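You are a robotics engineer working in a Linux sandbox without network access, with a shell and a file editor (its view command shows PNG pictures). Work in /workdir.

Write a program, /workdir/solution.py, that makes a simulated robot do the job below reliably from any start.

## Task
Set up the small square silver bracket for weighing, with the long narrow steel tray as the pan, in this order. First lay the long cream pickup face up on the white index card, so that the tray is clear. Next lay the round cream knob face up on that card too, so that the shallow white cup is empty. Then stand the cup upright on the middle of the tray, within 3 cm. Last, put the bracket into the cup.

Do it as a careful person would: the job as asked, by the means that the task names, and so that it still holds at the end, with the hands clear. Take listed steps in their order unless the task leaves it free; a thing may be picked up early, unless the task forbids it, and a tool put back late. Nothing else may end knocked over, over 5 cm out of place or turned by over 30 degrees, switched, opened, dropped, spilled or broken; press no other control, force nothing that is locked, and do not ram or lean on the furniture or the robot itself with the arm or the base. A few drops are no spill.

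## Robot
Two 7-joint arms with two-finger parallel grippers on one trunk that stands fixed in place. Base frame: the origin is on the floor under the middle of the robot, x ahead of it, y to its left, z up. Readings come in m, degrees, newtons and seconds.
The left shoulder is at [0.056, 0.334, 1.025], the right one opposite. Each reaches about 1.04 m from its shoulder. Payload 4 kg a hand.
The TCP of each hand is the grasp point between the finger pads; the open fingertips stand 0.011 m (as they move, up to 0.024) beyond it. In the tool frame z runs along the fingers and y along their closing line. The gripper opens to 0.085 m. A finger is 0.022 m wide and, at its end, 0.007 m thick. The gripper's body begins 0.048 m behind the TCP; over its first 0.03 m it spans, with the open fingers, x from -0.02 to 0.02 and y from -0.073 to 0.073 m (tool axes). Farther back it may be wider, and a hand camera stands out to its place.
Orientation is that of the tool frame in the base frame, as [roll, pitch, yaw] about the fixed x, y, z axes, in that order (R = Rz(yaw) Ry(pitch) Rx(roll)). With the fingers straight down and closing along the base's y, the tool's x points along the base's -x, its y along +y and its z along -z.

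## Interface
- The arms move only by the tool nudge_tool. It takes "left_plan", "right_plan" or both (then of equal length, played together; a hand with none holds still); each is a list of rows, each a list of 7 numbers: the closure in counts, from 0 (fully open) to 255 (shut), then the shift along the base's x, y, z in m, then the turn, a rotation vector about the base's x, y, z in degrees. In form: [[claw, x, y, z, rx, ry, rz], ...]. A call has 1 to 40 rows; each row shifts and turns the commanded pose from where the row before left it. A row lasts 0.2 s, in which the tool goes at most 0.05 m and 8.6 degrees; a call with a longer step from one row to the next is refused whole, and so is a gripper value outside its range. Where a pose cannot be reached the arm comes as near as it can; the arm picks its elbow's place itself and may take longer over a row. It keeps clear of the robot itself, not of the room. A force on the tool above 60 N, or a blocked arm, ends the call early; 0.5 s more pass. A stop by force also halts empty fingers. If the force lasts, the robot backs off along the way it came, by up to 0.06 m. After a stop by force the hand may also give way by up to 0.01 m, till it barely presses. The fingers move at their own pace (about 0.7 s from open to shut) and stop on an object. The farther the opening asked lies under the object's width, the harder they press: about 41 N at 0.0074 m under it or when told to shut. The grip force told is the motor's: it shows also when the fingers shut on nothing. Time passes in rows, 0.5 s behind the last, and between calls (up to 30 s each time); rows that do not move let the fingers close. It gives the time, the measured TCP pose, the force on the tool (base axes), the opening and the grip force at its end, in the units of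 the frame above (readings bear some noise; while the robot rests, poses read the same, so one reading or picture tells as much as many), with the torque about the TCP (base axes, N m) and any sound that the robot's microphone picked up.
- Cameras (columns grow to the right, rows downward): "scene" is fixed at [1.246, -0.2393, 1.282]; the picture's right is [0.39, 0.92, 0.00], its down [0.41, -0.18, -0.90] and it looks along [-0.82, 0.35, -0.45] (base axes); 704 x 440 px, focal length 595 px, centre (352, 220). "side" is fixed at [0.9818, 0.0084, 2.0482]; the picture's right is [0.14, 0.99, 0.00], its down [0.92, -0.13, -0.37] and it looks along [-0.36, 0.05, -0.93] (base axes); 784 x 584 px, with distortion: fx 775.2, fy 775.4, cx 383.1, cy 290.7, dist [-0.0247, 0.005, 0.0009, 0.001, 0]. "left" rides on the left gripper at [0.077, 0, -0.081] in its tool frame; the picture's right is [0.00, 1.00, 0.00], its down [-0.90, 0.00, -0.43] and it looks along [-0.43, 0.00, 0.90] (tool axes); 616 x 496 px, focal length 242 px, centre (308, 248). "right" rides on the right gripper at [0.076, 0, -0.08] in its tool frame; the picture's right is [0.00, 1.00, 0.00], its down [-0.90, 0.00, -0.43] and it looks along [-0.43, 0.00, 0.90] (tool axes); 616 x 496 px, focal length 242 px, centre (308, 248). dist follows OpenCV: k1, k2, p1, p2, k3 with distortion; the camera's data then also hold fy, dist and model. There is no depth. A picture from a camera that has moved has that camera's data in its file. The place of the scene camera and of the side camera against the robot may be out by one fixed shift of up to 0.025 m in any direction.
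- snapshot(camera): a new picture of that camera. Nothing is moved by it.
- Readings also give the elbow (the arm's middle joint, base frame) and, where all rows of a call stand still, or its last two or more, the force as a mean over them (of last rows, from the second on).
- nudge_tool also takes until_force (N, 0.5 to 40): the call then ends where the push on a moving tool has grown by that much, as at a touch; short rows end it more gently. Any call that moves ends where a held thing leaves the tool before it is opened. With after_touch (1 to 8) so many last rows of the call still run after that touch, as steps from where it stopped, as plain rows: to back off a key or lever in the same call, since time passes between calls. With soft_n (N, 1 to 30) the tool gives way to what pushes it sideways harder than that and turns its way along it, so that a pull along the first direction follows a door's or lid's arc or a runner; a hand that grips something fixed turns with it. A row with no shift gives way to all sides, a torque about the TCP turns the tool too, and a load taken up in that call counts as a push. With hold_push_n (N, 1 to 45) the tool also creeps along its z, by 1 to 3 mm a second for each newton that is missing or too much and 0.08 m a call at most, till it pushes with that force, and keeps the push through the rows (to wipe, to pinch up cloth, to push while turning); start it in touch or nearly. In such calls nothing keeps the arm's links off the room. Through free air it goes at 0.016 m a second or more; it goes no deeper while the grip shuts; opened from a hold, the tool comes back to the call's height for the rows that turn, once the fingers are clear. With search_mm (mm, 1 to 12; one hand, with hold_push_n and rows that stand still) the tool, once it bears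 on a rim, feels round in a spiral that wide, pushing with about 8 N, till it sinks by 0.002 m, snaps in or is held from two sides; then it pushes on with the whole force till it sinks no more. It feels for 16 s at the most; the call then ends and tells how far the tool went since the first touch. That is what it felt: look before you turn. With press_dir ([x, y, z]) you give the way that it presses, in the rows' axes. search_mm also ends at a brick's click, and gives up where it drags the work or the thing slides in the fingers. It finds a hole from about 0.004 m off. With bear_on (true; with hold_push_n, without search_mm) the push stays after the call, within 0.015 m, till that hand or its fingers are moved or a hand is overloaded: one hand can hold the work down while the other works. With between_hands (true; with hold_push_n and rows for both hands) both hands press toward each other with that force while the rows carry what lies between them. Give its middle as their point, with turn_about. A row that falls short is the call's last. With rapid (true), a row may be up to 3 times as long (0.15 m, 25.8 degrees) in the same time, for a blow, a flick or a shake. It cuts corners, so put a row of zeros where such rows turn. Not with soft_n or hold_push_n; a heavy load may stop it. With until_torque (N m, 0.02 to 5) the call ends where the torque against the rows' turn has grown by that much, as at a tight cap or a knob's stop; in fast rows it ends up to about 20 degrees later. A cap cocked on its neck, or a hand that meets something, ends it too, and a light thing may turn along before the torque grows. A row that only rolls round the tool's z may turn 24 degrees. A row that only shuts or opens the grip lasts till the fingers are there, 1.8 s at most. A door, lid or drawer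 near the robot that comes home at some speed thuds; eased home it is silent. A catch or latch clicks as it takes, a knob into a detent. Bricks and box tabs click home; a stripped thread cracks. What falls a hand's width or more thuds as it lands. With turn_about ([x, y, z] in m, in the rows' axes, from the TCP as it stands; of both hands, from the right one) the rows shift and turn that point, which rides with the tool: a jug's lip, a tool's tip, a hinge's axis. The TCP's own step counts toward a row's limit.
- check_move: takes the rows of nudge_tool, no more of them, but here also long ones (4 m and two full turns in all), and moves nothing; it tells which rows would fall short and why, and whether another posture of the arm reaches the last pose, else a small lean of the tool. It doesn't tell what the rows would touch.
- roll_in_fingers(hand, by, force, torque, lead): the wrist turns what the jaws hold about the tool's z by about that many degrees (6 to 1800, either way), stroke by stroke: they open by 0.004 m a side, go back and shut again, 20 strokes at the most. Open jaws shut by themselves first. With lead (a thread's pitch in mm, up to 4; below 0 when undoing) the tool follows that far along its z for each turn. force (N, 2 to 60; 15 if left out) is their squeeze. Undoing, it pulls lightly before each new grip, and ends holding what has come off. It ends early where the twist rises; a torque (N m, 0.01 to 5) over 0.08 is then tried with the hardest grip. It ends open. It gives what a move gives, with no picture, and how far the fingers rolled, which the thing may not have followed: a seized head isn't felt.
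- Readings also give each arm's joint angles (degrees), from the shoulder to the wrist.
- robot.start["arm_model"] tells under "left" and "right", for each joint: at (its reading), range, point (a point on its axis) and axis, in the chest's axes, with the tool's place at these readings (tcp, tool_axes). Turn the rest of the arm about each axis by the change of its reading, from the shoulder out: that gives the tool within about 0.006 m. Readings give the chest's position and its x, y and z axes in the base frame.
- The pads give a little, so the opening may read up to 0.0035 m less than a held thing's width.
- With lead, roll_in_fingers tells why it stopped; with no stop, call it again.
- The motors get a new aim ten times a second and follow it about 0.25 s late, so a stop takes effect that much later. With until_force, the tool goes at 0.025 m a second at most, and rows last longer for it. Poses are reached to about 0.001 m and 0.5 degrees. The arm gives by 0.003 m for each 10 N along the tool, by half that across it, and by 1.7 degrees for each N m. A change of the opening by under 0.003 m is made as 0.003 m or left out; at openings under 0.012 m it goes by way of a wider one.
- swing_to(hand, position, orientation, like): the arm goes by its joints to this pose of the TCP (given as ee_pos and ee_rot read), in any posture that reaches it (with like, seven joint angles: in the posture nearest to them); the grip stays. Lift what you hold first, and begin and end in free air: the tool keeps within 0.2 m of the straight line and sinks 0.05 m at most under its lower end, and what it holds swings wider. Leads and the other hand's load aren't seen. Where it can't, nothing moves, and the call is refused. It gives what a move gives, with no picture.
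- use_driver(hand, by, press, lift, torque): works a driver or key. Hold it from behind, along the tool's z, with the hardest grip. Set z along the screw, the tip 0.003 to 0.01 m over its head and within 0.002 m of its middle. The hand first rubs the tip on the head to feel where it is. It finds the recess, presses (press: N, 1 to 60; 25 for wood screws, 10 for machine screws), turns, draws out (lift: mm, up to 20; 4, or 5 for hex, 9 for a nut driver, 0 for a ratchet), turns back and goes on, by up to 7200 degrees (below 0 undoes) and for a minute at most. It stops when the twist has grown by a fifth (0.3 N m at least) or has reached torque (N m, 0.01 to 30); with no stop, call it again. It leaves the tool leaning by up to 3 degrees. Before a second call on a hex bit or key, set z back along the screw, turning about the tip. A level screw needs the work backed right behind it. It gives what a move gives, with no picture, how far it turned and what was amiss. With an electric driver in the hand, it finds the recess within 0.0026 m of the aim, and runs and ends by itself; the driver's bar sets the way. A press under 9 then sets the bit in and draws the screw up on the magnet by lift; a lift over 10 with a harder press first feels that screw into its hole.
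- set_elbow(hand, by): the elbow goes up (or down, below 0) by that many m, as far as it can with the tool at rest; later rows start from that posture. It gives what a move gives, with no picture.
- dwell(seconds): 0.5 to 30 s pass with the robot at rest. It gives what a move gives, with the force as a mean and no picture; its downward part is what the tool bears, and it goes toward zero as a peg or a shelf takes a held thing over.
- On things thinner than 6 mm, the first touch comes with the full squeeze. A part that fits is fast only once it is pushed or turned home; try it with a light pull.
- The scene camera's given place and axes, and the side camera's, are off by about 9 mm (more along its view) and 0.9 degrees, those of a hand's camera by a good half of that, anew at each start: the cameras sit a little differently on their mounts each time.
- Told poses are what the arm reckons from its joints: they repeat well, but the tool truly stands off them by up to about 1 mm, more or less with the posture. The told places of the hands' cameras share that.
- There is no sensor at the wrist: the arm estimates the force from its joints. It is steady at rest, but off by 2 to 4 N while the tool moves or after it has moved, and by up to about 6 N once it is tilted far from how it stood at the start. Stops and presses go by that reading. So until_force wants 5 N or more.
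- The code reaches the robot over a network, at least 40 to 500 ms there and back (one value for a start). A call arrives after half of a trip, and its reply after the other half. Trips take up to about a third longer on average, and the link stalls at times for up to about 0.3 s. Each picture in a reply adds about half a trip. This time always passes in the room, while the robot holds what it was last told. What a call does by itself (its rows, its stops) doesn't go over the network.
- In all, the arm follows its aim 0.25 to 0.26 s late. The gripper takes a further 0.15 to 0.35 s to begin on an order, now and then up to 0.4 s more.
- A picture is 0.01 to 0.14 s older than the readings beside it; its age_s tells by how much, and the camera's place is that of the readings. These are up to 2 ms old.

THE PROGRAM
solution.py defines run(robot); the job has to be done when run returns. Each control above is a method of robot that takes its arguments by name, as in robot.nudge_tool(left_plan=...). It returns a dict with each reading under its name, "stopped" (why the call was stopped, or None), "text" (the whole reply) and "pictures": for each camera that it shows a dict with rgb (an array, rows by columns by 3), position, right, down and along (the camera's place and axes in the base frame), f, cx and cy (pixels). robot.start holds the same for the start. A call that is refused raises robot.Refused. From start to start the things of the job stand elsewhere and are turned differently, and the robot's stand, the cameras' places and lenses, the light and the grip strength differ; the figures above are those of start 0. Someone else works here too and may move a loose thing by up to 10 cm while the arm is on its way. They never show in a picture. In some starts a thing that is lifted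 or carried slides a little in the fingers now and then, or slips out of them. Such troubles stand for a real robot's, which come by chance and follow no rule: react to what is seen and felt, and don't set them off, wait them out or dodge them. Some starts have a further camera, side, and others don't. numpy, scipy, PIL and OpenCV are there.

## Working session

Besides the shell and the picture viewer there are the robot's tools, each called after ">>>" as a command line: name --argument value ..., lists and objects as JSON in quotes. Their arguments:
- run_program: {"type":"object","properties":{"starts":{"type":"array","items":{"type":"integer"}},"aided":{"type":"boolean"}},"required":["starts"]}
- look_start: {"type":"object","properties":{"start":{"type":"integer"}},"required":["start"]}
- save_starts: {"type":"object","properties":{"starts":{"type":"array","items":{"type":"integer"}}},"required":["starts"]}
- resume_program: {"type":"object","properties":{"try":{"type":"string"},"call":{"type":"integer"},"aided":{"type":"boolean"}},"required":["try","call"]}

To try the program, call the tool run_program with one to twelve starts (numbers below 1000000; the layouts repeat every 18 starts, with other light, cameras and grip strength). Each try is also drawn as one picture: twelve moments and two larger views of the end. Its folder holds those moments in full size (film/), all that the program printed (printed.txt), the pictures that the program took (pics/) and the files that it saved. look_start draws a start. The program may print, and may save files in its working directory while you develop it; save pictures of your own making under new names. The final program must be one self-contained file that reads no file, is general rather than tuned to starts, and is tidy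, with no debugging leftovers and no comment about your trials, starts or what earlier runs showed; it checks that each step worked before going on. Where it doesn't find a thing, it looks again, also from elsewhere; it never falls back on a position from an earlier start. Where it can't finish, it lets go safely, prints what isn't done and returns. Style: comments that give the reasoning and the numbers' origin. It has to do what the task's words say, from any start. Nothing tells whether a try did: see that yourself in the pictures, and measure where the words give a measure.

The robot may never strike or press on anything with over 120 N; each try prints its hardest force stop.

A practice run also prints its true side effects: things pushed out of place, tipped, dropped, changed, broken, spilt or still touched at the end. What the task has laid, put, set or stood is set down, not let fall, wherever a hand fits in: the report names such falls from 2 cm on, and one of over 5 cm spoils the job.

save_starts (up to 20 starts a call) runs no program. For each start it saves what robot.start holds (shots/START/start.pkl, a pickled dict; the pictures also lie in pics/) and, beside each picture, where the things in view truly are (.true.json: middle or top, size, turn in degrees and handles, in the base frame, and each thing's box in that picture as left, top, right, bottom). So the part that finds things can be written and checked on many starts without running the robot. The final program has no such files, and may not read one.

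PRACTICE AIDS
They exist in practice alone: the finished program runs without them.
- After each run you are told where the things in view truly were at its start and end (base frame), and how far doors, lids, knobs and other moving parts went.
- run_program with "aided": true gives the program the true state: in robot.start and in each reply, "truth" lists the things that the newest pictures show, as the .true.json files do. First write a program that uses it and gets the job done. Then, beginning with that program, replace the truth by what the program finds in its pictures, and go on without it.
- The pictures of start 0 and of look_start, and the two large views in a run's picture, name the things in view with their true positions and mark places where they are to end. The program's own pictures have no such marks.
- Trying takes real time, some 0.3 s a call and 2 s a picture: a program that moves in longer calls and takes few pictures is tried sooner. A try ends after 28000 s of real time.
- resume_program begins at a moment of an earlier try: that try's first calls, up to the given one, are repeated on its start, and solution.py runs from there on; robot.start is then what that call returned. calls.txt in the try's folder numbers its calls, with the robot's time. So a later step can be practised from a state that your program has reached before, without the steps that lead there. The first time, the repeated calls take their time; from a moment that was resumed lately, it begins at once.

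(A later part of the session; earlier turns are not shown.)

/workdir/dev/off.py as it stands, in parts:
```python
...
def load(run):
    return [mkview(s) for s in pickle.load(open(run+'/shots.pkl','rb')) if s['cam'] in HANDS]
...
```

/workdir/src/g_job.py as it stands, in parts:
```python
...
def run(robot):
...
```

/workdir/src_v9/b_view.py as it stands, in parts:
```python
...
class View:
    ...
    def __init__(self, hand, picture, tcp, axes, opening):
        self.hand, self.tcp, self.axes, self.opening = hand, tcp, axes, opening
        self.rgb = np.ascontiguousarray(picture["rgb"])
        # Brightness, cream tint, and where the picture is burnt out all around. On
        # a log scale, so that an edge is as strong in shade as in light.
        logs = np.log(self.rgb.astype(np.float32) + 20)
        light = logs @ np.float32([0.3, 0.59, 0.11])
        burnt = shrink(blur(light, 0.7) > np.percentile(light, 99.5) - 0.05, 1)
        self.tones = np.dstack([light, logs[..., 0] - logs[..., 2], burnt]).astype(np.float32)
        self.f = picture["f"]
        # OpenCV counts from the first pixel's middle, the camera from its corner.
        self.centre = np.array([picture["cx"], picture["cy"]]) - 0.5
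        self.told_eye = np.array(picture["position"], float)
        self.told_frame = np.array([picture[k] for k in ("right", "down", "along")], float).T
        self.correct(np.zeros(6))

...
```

View /workdir/pics/show_a.png

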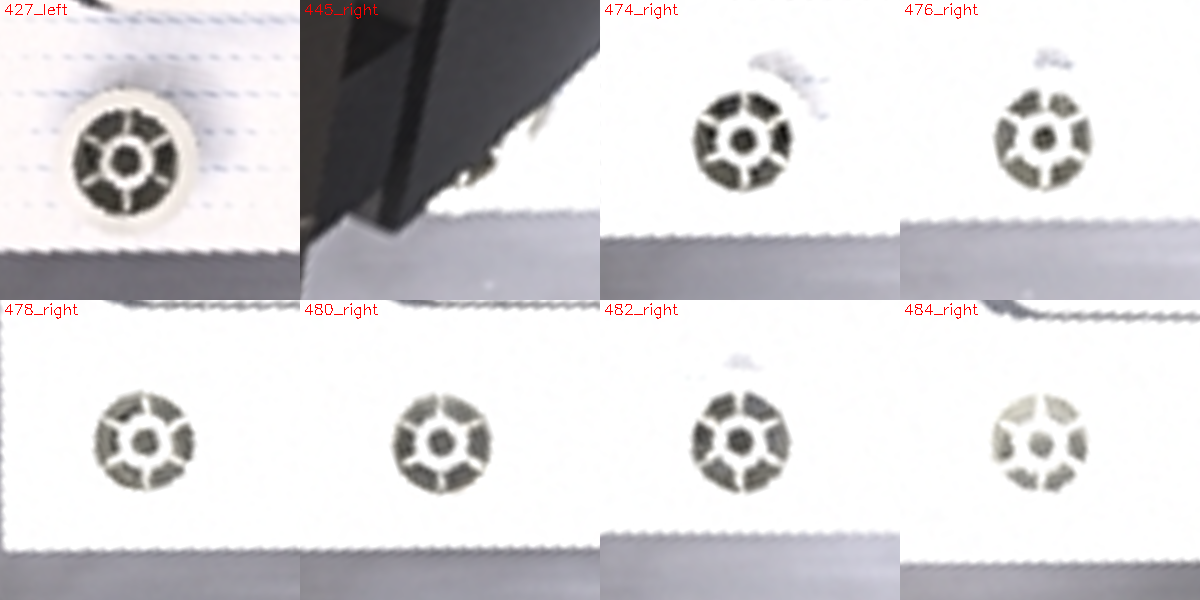

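>>> run_program --starts '[8022,8023,8024,8025,8026,8027,55501,131313,262626,474747,646464,858585]'

```text
start 8022: the program ran to its end; ended at 268 s after 112 calls; force stops 0; side effects: none; picture: runs/061_start8022/film.png
truly, at the start (base frame, m): cream spare pickup middle [0.602, -0.129, 0.811], turned 118.0 degrees; white index card middle [0.605, -0.34, 0.8], turned -90.0 degrees; control knob middle [0.625, 0.18, 0.81], turned -90.0 degrees; white parts cup middle [0.625, 0.18, 0.815], turned -90.0 degrees; steel iron tray top [0.605, -0.07, 0.804], turned -90.0 degrees; jack bracket middle [0.693, -0.178, 0.802], turned 53.0 degrees; steel iron tray middle [0.605, -0.07, 0.806], turned -90.0 degrees; nine volt battery middle [0.705, -0.322, 0.808], turned -90.0 degrees
truly, at the end (base frame, m): cream spare pickup middle [0.619, -0.348, 0.808], turned -90.0 degrees; white index card middle [0.605, -0.34, 0.8], turned -90.0 degrees; control knob middle [0.585, -0.338, 0.806], turned -134.0 degrees; white parts cup middle [0.605, -0.065, 0.827], turned -76.0 degrees; steel iron tray top [0.605, -0.07, 0.804], turned -90.0 degrees; jack bracket middle [0.604, -0.066, 0.818], turned 116.0 degrees; nine volt battery middle [0.705, -0.322, 0.808], turned -90.0 degrees
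truly, parts that move: third tuning peg turns from 0 (shut) to 360 (open) degrees: 0 at the start, 0 to 0 on the way, 0 at the end; second tuning peg turns from 0 (shut) to 360 (open) degrees: 0 at the start, 0 to 0 on the way, 0 at the end; first tuning peg turns from 0 (shut) to 360 (open) degrees: 0 at the start, 0 to 0 on the way, 0 at the end; third string post turns from 0 (shut) to 360 (open) degrees: 0 at the start, 0 to 0 on the way, 0 at the end; second string post turns from 0 (shut) to 360 (open) degrees: 0 at the start, 0 to 0 on the way, 0 at the end; first string post turns from 0 (shut) to 360 (open) degrees: 0 at the start, 0 to 0 on the way, 0 at the end; sixth string post turns from 0 (shut) to 360 (open) degrees: -0 at the start, -0 to -0 on the way, -0 at the end; fifth string post turns from 0 (shut) to 360 (open) degrees: -0 at the start, -0 to -0 on the way, -0 at the end
All four steps are done.

start 8023: the program ran to its end; ended at 250 s after 113 calls; force stops 0; side effects: none; picture: runs/061_start8023/film.png
truly, at the start (base frame, m): cream spare pickup middle [0.596, 0.119, 0.811], turned -81.0 degrees; white index card middle [0.605, -0.14, 0.8], turned -90.0 degrees; control knob middle [0.625, 0.38, 0.81], turned -90.0 degrees; white parts cup middle [0.625, 0.38, 0.815], turned -90.0 degrees; steel iron tray top [0.605, 0.13, 0.804], turned -90.0 degrees; jack bracket middle [0.768, 0.14, 0.802], turned 25.0 degrees; steel iron tray middle [0.605, 0.13, 0.806], turned -90.0 degrees; nine volt battery middle [0.705, -0.122, 0.808], turned -90.0 degrees
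truly, at the end (base frame, m): cream spare pickup middle [0.62, -0.132, 0.808], turned -90.0 degrees; white index card middle [0.605, -0.14, 0.8], turned -90.0 degrees; control knob middle [0.588, -0.13, 0.806], turned -69.0 degrees; white parts cup middle [0.603, 0.126, 0.827], turned -96.0 degrees; steel iron tray top [0.605, 0.13, 0.804], turned -90.0 degrees; jack bracket middle [0.602, 0.125, 0.818], turned 69.0 degrees; steel iron tray middle [0.605, 0.13, 0.806], turned -90.0 degrees; ink pad lid middle [0.835, -0.465, 0.814], turned to -0.0 degrees (shut 0.0, open 115.0)
truly, parts that move: third tuning peg turns from 0 (shut) to 360 (open) degrees: 0 at the start, 0 to 0 on the way, 0 at the end; second tuning peg turns from 0 (shut) to 360 (open) degrees: 0 at the start, 0 to 0 on the way, 0 at the end; ink pad lid turns from 0 (shut) to 115 (open) degrees: -0 at the start, -0 to -0 on the way, -0 at the end; third string post turns from 0 (shut) to 360 (open) degrees: 0 at the start, 0 to 0 on the way, 0 at the end; control plate tone knob turns from 0 (shut) to 300 (open) degrees: 0 at the start, 0 to 0 on the way, 0 at the end; control plate volume knob turns from 0 (shut) to 300 (open) degrees: 0 at the start, 0 to 0 on the way, 0 at the end
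All four steps are done.

start 8024: the program ran to its end; ended at 424 s after 212 calls; force stops 0; side effects: none; picture: runs/061_start8024/film.png
truly, at the start (base frame, m): cream spare pickup middle [0.705, 0.0, 0.811], turned -90.0 degrees; white index card middle [0.705, -0.19, 0.8], turned -90.0 degrees; control knob middle [0.725, 0.33, 0.81], turned -90.0 degrees; white parts cup middle [0.725, 0.33, 0.815], turned -90.0 degrees; steel iron tray top [0.705, 0.08, 0.804], turned -90.0 degrees; jack bracket middle [0.739, -0.28, 0.802], turned -61.0 degrees; steel iron tray middle [0.705, 0.08, 0.806], turned -90.0 degrees
truly, at the end (base frame, m): cream spare pickup middle [0.721, -0.181, 0.808], turned -90.0 degrees; white index card middle [0.706, -0.191, 0.8], turned -90.0 degrees; control knob middle [0.684, -0.158, 0.806], turned -121.0 degrees; white parts cup middle [0.706, 0.082, 0.827], turned -87.0 degrees; steel iron tray top [0.705, 0.08, 0.804], turned -90.0 degrees; jack bracket middle [0.706, 0.078, 0.818], turned -57.0 degrees
truly, parts that move: third tuning peg turns from 0 (shut) to 360 (open) degrees: 0 at the start, 0 to 0 on the way, 0 at the end; ink pad lid turns from 0 (shut) to 115 (open) degrees: -0 at the start, -0 to -0 on the way, -0 at the end; second tuning peg turns from 0 (shut) to 360 (open) degrees: 0 at the start, 0 to 0 on the way, 0 at the end; third string post turns from 0 (shut) to 360 (open) degrees: 0 at the start, 0 to 0 on the way, 0 at the end; first tuning peg turns from 0 (shut) to 360 (open) degrees: 0 at the start, 0 to 0 on the way, 0 at the end; second string post turns from 0 (shut) to 360 (open) degrees: 0 at the start, 0 to 0 on the way, 0 at the end; first string post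 turns from 0 (shut) to 360 (open) degrees: 0 at the start, 0 to 0 on the way, 0 at the end; sixth string post turns from 0 (shut) to 360 (open) degrees: -0 at the start, -0 to -0 on the way, -0 at the end
Looking again: stopped in row 19 (left hand): the held thing left the tool; the commanded pose is now the measured one
Looking again: the knob has been moved
Looking again: stopped in row 6 (right hand): the held thing left the tool; the commanded pose is now the measured one
All four steps are done.

start 8025: the program ran to its end; ended at 251 s after 111 calls; force stops 0; side effects: none; picture: runs/061_start8025/film.png
truly, at the start (base frame, m): cream spare pickup middle [0.668, 0.128, 0.811], turned -90.0 degrees; white index card middle [0.655, -0.19, 0.8], turned -90.0 degrees; control knob middle [0.675, 0.33, 0.81], turned -90.0 degrees; white parts cup middle [0.675, 0.33, 0.815], turned -90.0 degrees; steel iron tray top [0.655, 0.08, 0.804], turned -90.0 degrees; jack bracket middle [0.745, 0.102, 0.802], turned 60.0 degrees; steel iron tray middle [0.655, 0.08, 0.806], turned -90.0 degrees; nine volt battery middle [0.755, -0.172, 0.808], turned -90.0 degrees
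truly, at the end (base frame, m): cream spare pickup middle [0.671, -0.198, 0.808], turned -86.0 degrees; white index card middle [0.655, -0.19, 0.8], turned -90.0 degrees; control knob middle [0.632, -0.157, 0.806], turned -124.0 degrees; white parts cup middle [0.654, 0.077, 0.827], turned -92.0 degrees; steel iron tray top [0.655, 0.08, 0.804], turned -90.0 degrees; jack bracket middle [0.654, 0.077, 0.818], turned 65.0 degrees
truly, parts that move: third tuning peg turns from 0 (shut) to 360 (open) degrees: 0 at the start, 0 to 0 on the way, 0 at the end; second tuning peg turns from 0 (shut) to 360 (open) degrees: 0 at the start, 0 to 0 on the way, 0 at the end; third string post turns from 0 (shut) to 360 (open) degrees: 0 at the start, 0 to 0 on the way, 0 at the end; second string post turns from 0 (shut) to 360 (open) degrees: 0 at the start, 0 to 0 on the way, 0 at the end; first tuning peg turns from 0 (shut) to 360 (open) degrees: 0 at the start, 0 to 0 on the way, 0 at the end; ink pad lid turns from 0 (shut) to 115 (open) degrees: -0 at the start, -0 to -0 on the way, -0 at the end; control plate tone knob turns from 0 (shut) to 300 (open) degrees: 0 at the start, 0 to 0 on the way, 0 at the end
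All four steps are done.

start 8026: the program ran to its end; ended at 433 s after 195 calls; force stops 0; side effects: none; picture: runs/061_start8026/film.png
truly, at the start (base frame, m): cream spare pickup middle [0.537, -0.002, 0.811], turned 82.0 degrees; white index card middle [0.555, -0.19, 0.8], turned -90.0 degrees; control knob middle [0.575, 0.33, 0.81], turned -90.0 degrees; white parts cup middle [0.575, 0.33, 0.815], turned -90.0 degrees; steel iron tray top [0.555, 0.08, 0.804], turned -90.0 degrees; jack bracket middle [0.697, 0.149, 0.802], turned -54.0 degrees; steel iron tray middle [0.555, 0.08, 0.806], turned -90.0 degrees; nine volt battery middle [0.655, -0.172, 0.808], turned -90.0 degrees
truly, at the end (base frame, m): cream spare pickup middle [0.567, -0.183, 0.808], turned 90.0 degrees; white index card middle [0.553, -0.19, 0.8], turned -91.0 degrees; control knob middle [0.535, -0.176, 0.806], turned -76.0 degrees; white parts cup middle [0.556, 0.078, 0.827], turned -90.0 degrees; steel iron tray top [0.555, 0.08, 0.804], turned -90.0 degrees; jack bracket middle [0.556, 0.079, 0.818], turned -116.0 degrees; nine volt battery middle [0.655, -0.172, 0.808], turned -90.0 degrees; rubber stamp middle [0.8, -0.41, 0.839], turned -90.0 degrees; ink pad lid middle [0.785, -0.515, 0.814], turned to -0.0 degrees (shut 0.0, open 115.0); black ink pad middle [0.787, -0.515, 0.806], turned -90.0 degrees; first tuning peg middle [0.849, 0.435, 0.833], turned to 0.0 degrees (shut 0.0, open 360.0); second tuning peg middle [0.849, 0.401, 0.833], turned to 0.0 degrees (shut 0.0, open 360.0); steel iron tray middle [0.555, 0.08, 0.806], turned -90.0 degrees; third tuning peg middle [0.849, 0.367, 0.833], turned to 0.0 degrees (shut 0.0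, open 360.0)
truly, parts that move: third tuning peg turns from 0 (shut) to 360 (open) degrees: 0 at the start, 0 to 0 on the way, 0 at the end; second tuning peg turns from 0 (shut) to 360 (open) degrees: 0 at the start, 0 to 0 on the way, 0 at the end; first tuning peg turns from 0 (shut) to 360 (open) degrees: 0 at the start, 0 to 0 on the way, 0 at the end; ink pad lid turns from 0 (shut) to 115 (open) degrees: -0 at the start, -0 to -0 on the way, -0 at the end; third string post turns from 0 (shut) to 360 (open) degrees: 0 at the start, 0 to 0 on the way, 0 at the end; second string post turns from 0 (shut) to 360 (open) degrees: 0 at the start, 0 to 0 on the way, 0 at the end; sixth string post turns from 0 (shut) to 360 (open) degrees: -0 at the start, -0 to -0 on the way, -0 at the end; fifth string post turns from 0 (shut) to 360 (open) degrees: -0 at the start, -0 to -0 on the way, -0 at the end
Looking again: the pickup has been moved
Looking again: stopped in row 21 (right hand): the held thing left the tool; the commanded pose is now the measured one
Looking again: stopped in row 16 (left hand): the held thing left the tool; the commanded pose is now the measured one
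All four steps are done.

start 8027: the program ran to its end; ended at 255 s after 107 calls; force stops 0; side effects: none; picture: runs/061_start8027/film.png
truly, at the start (base frame, m): cream spare pickup middle [0.713, 0.229, 0.811], turned 84.0 degrees; white index card middle [0.705, -0.14, 0.8], turned -90.0 degrees; control knob middle [0.725, 0.38, 0.81], turned -90.0 degrees; white parts cup middle [0.725, 0.38, 0.815], turned -90.0 degrees; steel iron tray top [0.705, 0.13, 0.804], turned -90.0 degrees; jack bracket middle [0.643, -0.07, 0.802], turned -40.0 degrees; steel iron tray middle [0.705, 0.13, 0.806], turned -90.0 degrees
truly, at the end (base frame, m): cream spare pickup middle [0.692, -0.132, 0.808], turned 80.0 degrees; white index card middle [0.705, -0.14, 0.8], turned -90.0 degrees; control knob middle [0.724, -0.152, 0.806], turned -115.0 degrees; white parts cup middle [0.706, 0.134, 0.827], turned -92.0 degrees; steel iron tray top [0.705, 0.13, 0.804], turned -90.0 degrees; jack bracket middle [0.704, 0.133, 0.818], turned -54.0 degrees
truly, parts that move: ink pad lid turns from 0 (shut) to 115 (open) degrees: -0 at the start, -0 to -0 on the way, -0 at the end; third tuning peg turns from 0 (shut) to 360 (open) degrees: 0 at the start, 0 to 0 on the way, 0 at the end; second tuning peg turns from 0 (shut) to 360 (open) degrees: 0 at the start, 0 to 0 on the way, 0 at the end; first tuning peg turns from 0 (shut) to 360 (open) degrees: 0 at the start, 0 to 0 on the way, 0 at the end
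All four steps are done.

start 55501: the program ran to its end; ended at 298 s after 136 calls; force stops 0; side effects: none; picture: runs/061_start55501/film.png
truly, at the start (base frame, m): cream spare pickup middle [0.655, 0.084, 0.811], turned 93.0 degrees; white index card middle [0.655, -0.19, 0.8], turned -90.0 degrees; control knob middle [0.675, 0.33, 0.81], turned -90.0 degrees; white parts cup middle [0.675, 0.33, 0.815], turned -90.0 degrees; steel iron tray top [0.655, 0.08, 0.804], turned -90.0 degrees; jack bracket middle [0.802, -0.131, 0.802], turned 77.0 degrees; steel iron tray middle [0.655, 0.08, 0.806], turned -90.0 degrees; nine volt battery middle [0.755, -0.172, 0.808], turned -90.0 degrees
truly, at the end (base frame, m): cream spare pickup middle [0.67, -0.183, 0.808], turned 90.0 degrees; white index card middle [0.655, -0.19, 0.8], turned -90.0 degrees; control knob middle [0.635, -0.155, 0.806], turned -100.0 degrees; white parts cup middle [0.654, 0.077, 0.827], turned -91.0 degrees; steel iron tray top [0.655, 0.08, 0.804], turned -90.0 degrees; jack bracket middle [0.655, 0.076, 0.818], turned 126.0 degrees
truly, parts that move: third tuning peg turns from 0 (shut) to 360 (open) degrees: 0 at the start, 0 to 0 on the way, 0 at the end; third string post turns from 0 (shut) to 360 (open) degrees: 0 at the start, 0 to 0 on the way, 0 at the end; second tuning peg turns from 0 (shut) to 360 (open) degrees: 0 at the start, 0 to 0 on the way, 0 at the end; second string post turns from 0 (shut) to 360 (open) degrees: 0 at the start, 0 to 0 on the way, 0 at the end; first tuning peg turns from 0 (shut) to 360 (open) degrees: 0 at the start, 0 to 0 on the way, 0 at the end; first string post turns from 0 (shut) to 360 (open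) degrees: 0 at the start, 0 to 0 on the way, 0 at the end; fourth string post turns from 0 (shut) to 360 (open) degrees: -0 at the start, -0 to -0 on the way, -0 at the end; fifth string post turns from 0 (shut) to 360 (open) degrees: -0 at the start, -0 to -0 on the way, -0 at the end
Looking again: the pickup has been moved
All four steps are done.

start 131313: the program ran to its end; ended at 333 s after 147 calls; force stops 0; side effects: none; picture: runs/061_start131313/film.png
truly, at the start (base frame, m): cream spare pickup middle [0.558, 0.066, 0.811], turned -108.0 degrees; white index card middle [0.555, -0.24, 0.8], turned -90.0 degrees; control knob middle [0.575, 0.28, 0.81], turned -90.0 degrees; white parts cup middle [0.575, 0.28, 0.815], turned -90.0 degrees; steel iron tray top [0.555, 0.03, 0.804], turned -90.0 degrees; jack bracket middle [0.676, -0.15, 0.802], turned 79.0 degrees; nine volt battery middle [0.655, -0.222, 0.808], turned -90.0 degrees; steel iron tray middle [0.555, 0.03, 0.806], turned -90.0 degrees; third tuning peg middle [0.848, 0.317, 0.833], turned to 0.0 degrees (shut 0.0, open 360.0)
truly, at the end (base frame, m): cream spare pickup middle [0.569, -0.231, 0.808], turned -90.0 degrees; white index card middle [0.555, -0.24, 0.8], turned -90.0 degrees; control knob middle [0.535, -0.241, 0.806], turned -97.0 degrees; white parts cup middle [0.554, 0.026, 0.827], turned -85.0 degrees; steel iron tray top [0.555, 0.03, 0.804], turned -90.0 degrees; jack bracket middle [0.555, 0.026, 0.818], turned 126.0 degrees; nine volt battery middle [0.655, -0.222, 0.808], turned -90.0 degrees; rubber stamp middle [0.8, -0.46, 0.839], turned -90.0 degrees; ink pad lid middle [0.785, -0.565, 0.814], turned to -0.0 degrees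 (shut 0.0, open 115.0); black ink pad middle [0.787, -0.565, 0.806], turned -90.0 degrees; first tuning peg middle [0.849, 0.385, 0.833], turned to 0.0 degrees (shut 0.0, open 360.0); second tuning peg middle [0.849, 0.351, 0.833], turned to 0.0 degrees (shut 0.0, open 360.0)
truly, parts that move: third tuning peg turns from 0 (shut) to 360 (open) degrees: 0 at the start, 0 to 0 on the way, 0 at the end; third string post turns from 0 (shut) to 360 (open) degrees: 0 at the start, 0 to 0 on the way, 0 at the end; second tuning peg turns from 0 (shut) to 360 (open) degrees: 0 at the start, 0 to 0 on the way, 0 at the end; second string post turns from 0 (shut) to 360 (open) degrees: 0 at the start, 0 to 0 on the way, 0 at the end; first tuning peg turns from 0 (shut) to 360 (open) degrees: 0 at the start, 0 to 0 on the way, 0 at the end; first string post turns from 0 (shut) to 360 (open) degrees: 0 at the start, 0 to 0 on the way, 0 at the end; sixth string post turns from 0 (shut) to 360 (open) degrees: -0 at the start, -0 to -0 on the way, -0 at the end; ink pad lid turns from 0 (shut) to 115 (open) degrees: -0 at the start, -0 to -0 on the way, -0 at the end
Looking again: stopped in row 34 (left hand): the held thing left the tool; the commanded pose is now the measured one
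All four steps are done.

start 262626: the program ran to its end; ended at 309 s after 135 calls; force stops 0; side effects: none; picture: runs/061_start262626/film.png
truly, at the start (base frame, m): cream spare pickup middle [0.649, 0.132, 0.811], turned 87.0 degrees; white index card middle [0.655, -0.24, 0.8], turned -90.0 degrees; control knob middle [0.675, 0.28, 0.81], turned -90.0 degrees; white parts cup middle [0.675, 0.28, 0.815], turned -90.0 degrees; steel iron tray top [0.655, 0.03, 0.804], turned -90.0 degrees; jack bracket middle [0.723, -0.275, 0.802], turned 116.0 degrees; steel iron tray middle [0.655, 0.03, 0.806], turned -90.0 degrees; nine volt battery middle [0.755, -0.222, 0.808], turned -90.0 degrees
truly, at the end (base frame, m): cream spare pickup middle [0.669, -0.234, 0.808], turned 90.0 degrees; white index card middle [0.655, -0.24, 0.8], turned -90.0 degrees; control knob middle [0.638, -0.205, 0.806], turned -112.0 degrees; white parts cup middle [0.654, 0.032, 0.827], turned -84.0 degrees; steel iron tray top [0.655, 0.03, 0.804], turned -90.0 degrees; jack bracket middle [0.653, 0.031, 0.818], turned 122.0 degrees; nine volt battery middle [0.755, -0.222, 0.808], turned -90.0 degrees
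truly, parts that move: third tuning peg turns from 0 (shut) to 360 (open) degrees: 0 at the start, 0 to 0 on the way, 0 at the end; second tuning peg turns from 0 (shut) to 360 (open) degrees: 0 at the start, 0 to 0 on the way, 0 at the end; third string post turns from 0 (shut) to 360 (open) degrees: 0 at the start, 0 to 0 on the way, 0 at the end; second string post turns from 0 (shut) to 360 (open) degrees: 0 at the start, 0 to 0 on the way, 0 at the end; first tuning peg turns from 0 (shut) to 360 (open) degrees: 0 at the start, 0 to 0 on the way, 0 at the end; first string post turns from 0 (shut) to 360 (open) degrees: 0 at the start, 0 to 0 on the way, 0 at the end; fourth string post turns from 0 (shut) to 360 (open) degrees: -0 at the start, -0 to -0 on the way, -0 at the end; fifth string post turns from 0 (shut) to 360 (open) degrees: -0 at the start, -0 to -0 on the way, -0 at the end
Looking again: the bracket has been moved
All four steps are done.

start 474747: the program ran to its end; ended at 312 s after 142 calls; force stops 0; side effects: none; picture: runs/061_start474747/film.png
truly, at the start (base frame, m): cream spare pickup middle [0.668, 0.128, 0.811], turned -90.0 degrees; white index card middle [0.655, -0.19, 0.8], turned -90.0 degrees; control knob middle [0.675, 0.33, 0.81], turned -90.0 degrees; white parts cup middle [0.675, 0.33, 0.815], turned -90.0 degrees; steel iron tray top [0.655, 0.08, 0.804], turned -90.0 degrees; jack bracket middle [0.745, 0.102, 0.802], turned 60.0 degrees; steel iron tray middle [0.655, 0.08, 0.806], turned -90.0 degrees; nine volt battery middle [0.755, -0.172, 0.808], turned -90.0 degrees
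truly, at the end (base frame, m): cream spare pickup middle [0.669, -0.196, 0.808], turned -90.0 degrees; white index card middle [0.655, -0.19, 0.8], turned -90.0 degrees; control knob middle [0.636, -0.166, 0.806], turned -100.0 degrees; white parts cup middle [0.653, 0.078, 0.827], turned -91.0 degrees; steel iron tray top [0.655, 0.08, 0.804], turned -90.0 degrees; jack bracket middle [0.65, 0.079, 0.818], turned 66.0 degrees
truly, parts that move: third tuning peg turns from 0 (shut) to 360 (open) degrees: 0 at the start, 0 to 0 on the way, 0 at the end; third string post turns from 0 (shut) to 360 (open) degrees: 0 at the start, 0 to 0 on the way, 0 at the end; second tuning peg turns from 0 (shut) to 360 (open) degrees: 0 at the start, 0 to 0 on the way, 0 at the end; second string post turns from 0 (shut) to 360 (open) degrees: 0 at the start, 0 to 0 on the way, 0 at the end; first tuning peg turns from 0 (shut) to 360 (open) degrees: 0 at the start, 0 to 0 on the way, 0 at the end; first string post turns from 0 (shut) to 360 (open) degrees: 0 at the start, 0 to 0 on the way, 0 at the end; fourth string post turns from 0 (shut) to 360 (open) degrees: -0 at the start, -0 to -0 on the way, -0 at the end; fifth string post turns from 0 (shut) to 360 (open) degrees: -0 at the start, -0 to -0 on the way, -0 at the end
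Looking again: the bracket has been moved
All four steps are done.

start 646464: the program ran to its end; ended at 727 s after 300 calls; force stops 0; side effects: none; picture: runs/061_start646464/film.png
truly, at the start (base frame, m): cream spare pickup middle [0.602, -0.129, 0.811], turned 118.0 degrees; white index card middle [0.605, -0.34, 0.8], turned -90.0 degrees; control knob middle [0.625, 0.18, 0.81], turned -90.0 degrees; white parts cup middle [0.625, 0.18, 0.815], turned -90.0 degrees; steel iron tray top [0.605, -0.07, 0.804], turned -90.0 degrees; jack bracket middle [0.693, -0.178, 0.802], turned 53.0 degrees; nine volt battery middle [0.705, -0.322, 0.808], turned -90.0 degrees; steel iron tray middle [0.605, -0.07, 0.806], turned -90.0 degrees
truly, at the end (base frame, m): cream spare pickup middle [0.618, -0.346, 0.808], turned -90.0 degrees; white index card middle [0.605, -0.34, 0.8], turned -90.0 degrees; control knob middle [0.587, -0.304, 0.806], turned 121.0 degrees; white parts cup middle [0.604, -0.074, 0.827], turned -101.0 degrees; steel iron tray top [0.605, -0.07, 0.804], turned -90.0 degrees; jack bracket middle [0.605, -0.074, 0.818], turned 53.0 degrees; nine volt battery middle [0.705, -0.322, 0.808], turned -90.0 degrees
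truly, parts that move: third tuning peg turns from 0 (shut) to 360 (open) degrees: 0 at the start, 0 to 0 on the way, 0 at the end; second tuning peg turns from 0 (shut) to 360 (open) degrees: 0 at the start, 0 to 0 on the way, 0 at the end; first tuning peg turns from 0 (shut) to 360 (open) degrees: 0 at the start, 0 to 0 on the way, 0 at the end; third string post turns from 0 (shut) to 360 (open) degrees: 0 at the start, 0 to 0 on the way, 0 at the end; second string post turns from 0 (shut) to 360 (open) degrees: 0 at the start, 0 to 0 on the way, 0 at the end; first string post turns from 0 (shut) to 360 (open) degrees: 0 at the start, 0 to 0 on the way, 0 at the end; sixth string post turns from 0 (shut) to 360 (open) degrees: -0 at the start, -0 to -0 on the way, -0 at the end; fifth string post turns from 0 (shut) to 360 (open) degrees: -0 at the start, -0 to -0 on the way, -0 at the end
Looking again: stopped in row 20 (right hand): the held thing left the tool; the commanded pose is now the measured one
Looking again: stopped in row 5 (left hand): the held thing left the tool; the commanded pose is now the measured one
Looking again: stopped in row 13 (right hand): the held thing left the tool; the commanded pose is now the measured one
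Looking again: the bracket is not squarely between the fingers
All four steps are done.

start 858585: the program ran to its end; ended at 322 s after 136 calls; force stops 0; side effects: none; picture: runs/061_start858585/film.png
truly, at the start (base frame, m): cream spare pickup middle [0.558, 0.066, 0.811], turned -108.0 degrees; white index card middle [0.555, -0.24, 0.8], turned -90.0 degrees; control knob middle [0.575, 0.28, 0.81], turned -90.0 degrees; white parts cup middle [0.575, 0.28, 0.815], turned -90.0 degrees; steel iron tray top [0.555, 0.03, 0.804], turned -90.0 degrees; jack bracket middle [0.676, -0.15, 0.802], turned 79.0 degrees; steel iron tray middle [0.555, 0.03, 0.806], turned -90.0 degrees; nine volt battery middle [0.655, -0.222, 0.808], turned -90.0 degrees
truly, at the end (base frame, m): cream spare pickup middle [0.568, -0.232, 0.808], turned -91.0 degrees; white index card middle [0.555, -0.24, 0.8], turned -90.0 degrees; control knob middle [0.539, -0.204, 0.806], turned -86.0 degrees; white parts cup middle [0.556, 0.026, 0.827], turned -85.0 degrees; steel iron tray top [0.555, 0.03, 0.804], turned -90.0 degrees; jack bracket middle [0.557, 0.025, 0.818], turned 126.0 degrees; nine volt battery middle [0.655, -0.222, 0.808], turned -90.0 degrees; rubber stamp middle [0.8, -0.46, 0.839], turned -90.0 degrees; ink pad lid middle [0.785, -0.565, 0.814], turned to -0.0 degrees (shut 0.0, open 115.0); black ink pad middle [0.787, -0.565, 0.806], turned -90.0 degrees; first tuning peg middle [0.849, 0.385, 0.833], turned to 0.0 degrees (shut 0.0, open 360.0); second tuning peg middle [0.849, 0.351, 0.833], turned to 0.0 degrees (shut 0.0, open 360.0)
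truly, parts that move: third tuning peg turns from 0 (shut) to 360 (open) degrees: 0 at the start, 0 to 0 on the way, 0 at the end; third string post turns from 0 (shut) to 360 (open) degrees: 0 at the start, 0 to 0 on the way, 0 at the end; second tuning peg turns from 0 (shut) to 360 (open) degrees: 0 at the start, 0 to 0 on the way, 0 at the end; second string post turns from 0 (shut) to 360 (open) degrees: 0 at the start, 0 to 0 on the way, 0 at the end; first tuning peg turns from 0 (shut) to 360 (open) degrees: 0 at the start, 0 to 0 on the way, 0 at the end; first string post turns from 0 (shut) to 360 (open) degrees: 0 at the start, 0 to 0 on the way, 0 at the end; sixth string post turns from 0 (shut) to 360 (open) degrees: -0 at the start, -0 to -0 on the way, -0 at the end; ink pad lid turns from 0 (shut) to 115 (open) degrees: -0 at the start, -0 to -0 on the way, -0 at the end
Looking again: stopped in row 7 (right hand): the held thing left the tool; the commanded pose is now the measured one
All four steps are done.
```

```bash
cd /workdir && cat > dev/ends.py <<'E'
# ends.py : rectified crop of the card in each try's last close picture
import sys,glob,json,cv2,numpy as np
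cards={8022:(.605,-.34),8023:(.605,-.14),8024:(.705,-.19),8025:(.655,-.19),8026:(.555,-.19),8027:(.705,-.14),55501:(.655,-.19),131313:(.555,-.24),262626:(.655,-.24),474747:(.655,-.19),646464:(.605,-.34),858585:(.555,-.24)}
def crop(run,x,y,z,half,want):
    best=None
    fs=sorted(glob.glob(f'/workdir/runs/{run}/pics/*_[lr][ei][fg]*.json'))
    for f in fs[::-1][:want]:
        c=json.load(open(f)); P=np.array([x,y,z])-c['position']
        L=np.array([c['right'],c['down'],c['along']])@P
        uv=L[:2]/L[2]*c['f']+[c['cx'],c['cy']]
        if L[2]>0 and 80<uv[0]<536 and 60<uv[1]<330:
            d=np.linalg.norm(P)
            if best is None or d<best[0]-0.02: best=(d,f,c)
    d,f,c=best; im=cv2.imread(f[:-4]+'png')
    u=np.linspace(half,-half,300); X,Y=np.meshgrid(x+u,y+u,indexing='ij'); P=np.dstack([X,Y,X*0+z])-c['position']
    L=P@np.array([c['right'],c['down'],c['along']]).T; uv=(L[...,:2]/L[...,2:]*c['f']+[c['cx']-.5,c['cy']-.5]).astype(np.float32)
    o=cv2.remap(im,uv,None,cv2.INTER_CUBIC); cv2.putText(o,run[9:]+' '+f.split('/')[-1][:-5],(3,14),0,0.5,(0,0,255),1); return o
a=[crop(f'061_start{s}',x,y,.81,.075,12) for s,(x,y) in cards.items()]
cv2.imwrite('/workdir/pics/ends_card.png',np.vstack([np.hstack(a[i:i+4]) for i in range(0,12,4)]))
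b=[crop(f'061_start{s}',x,y+.27,.82,.09,12) for s,(x,y) in cards.items()]
cv2.imwrite('/workdir/pics/ends_cup.png',np.vstack([np.hstack(b[i:i+4]) for i in range(0,12,4)]))
E
python3 dev/ends.py
```

```text
(no output)
```

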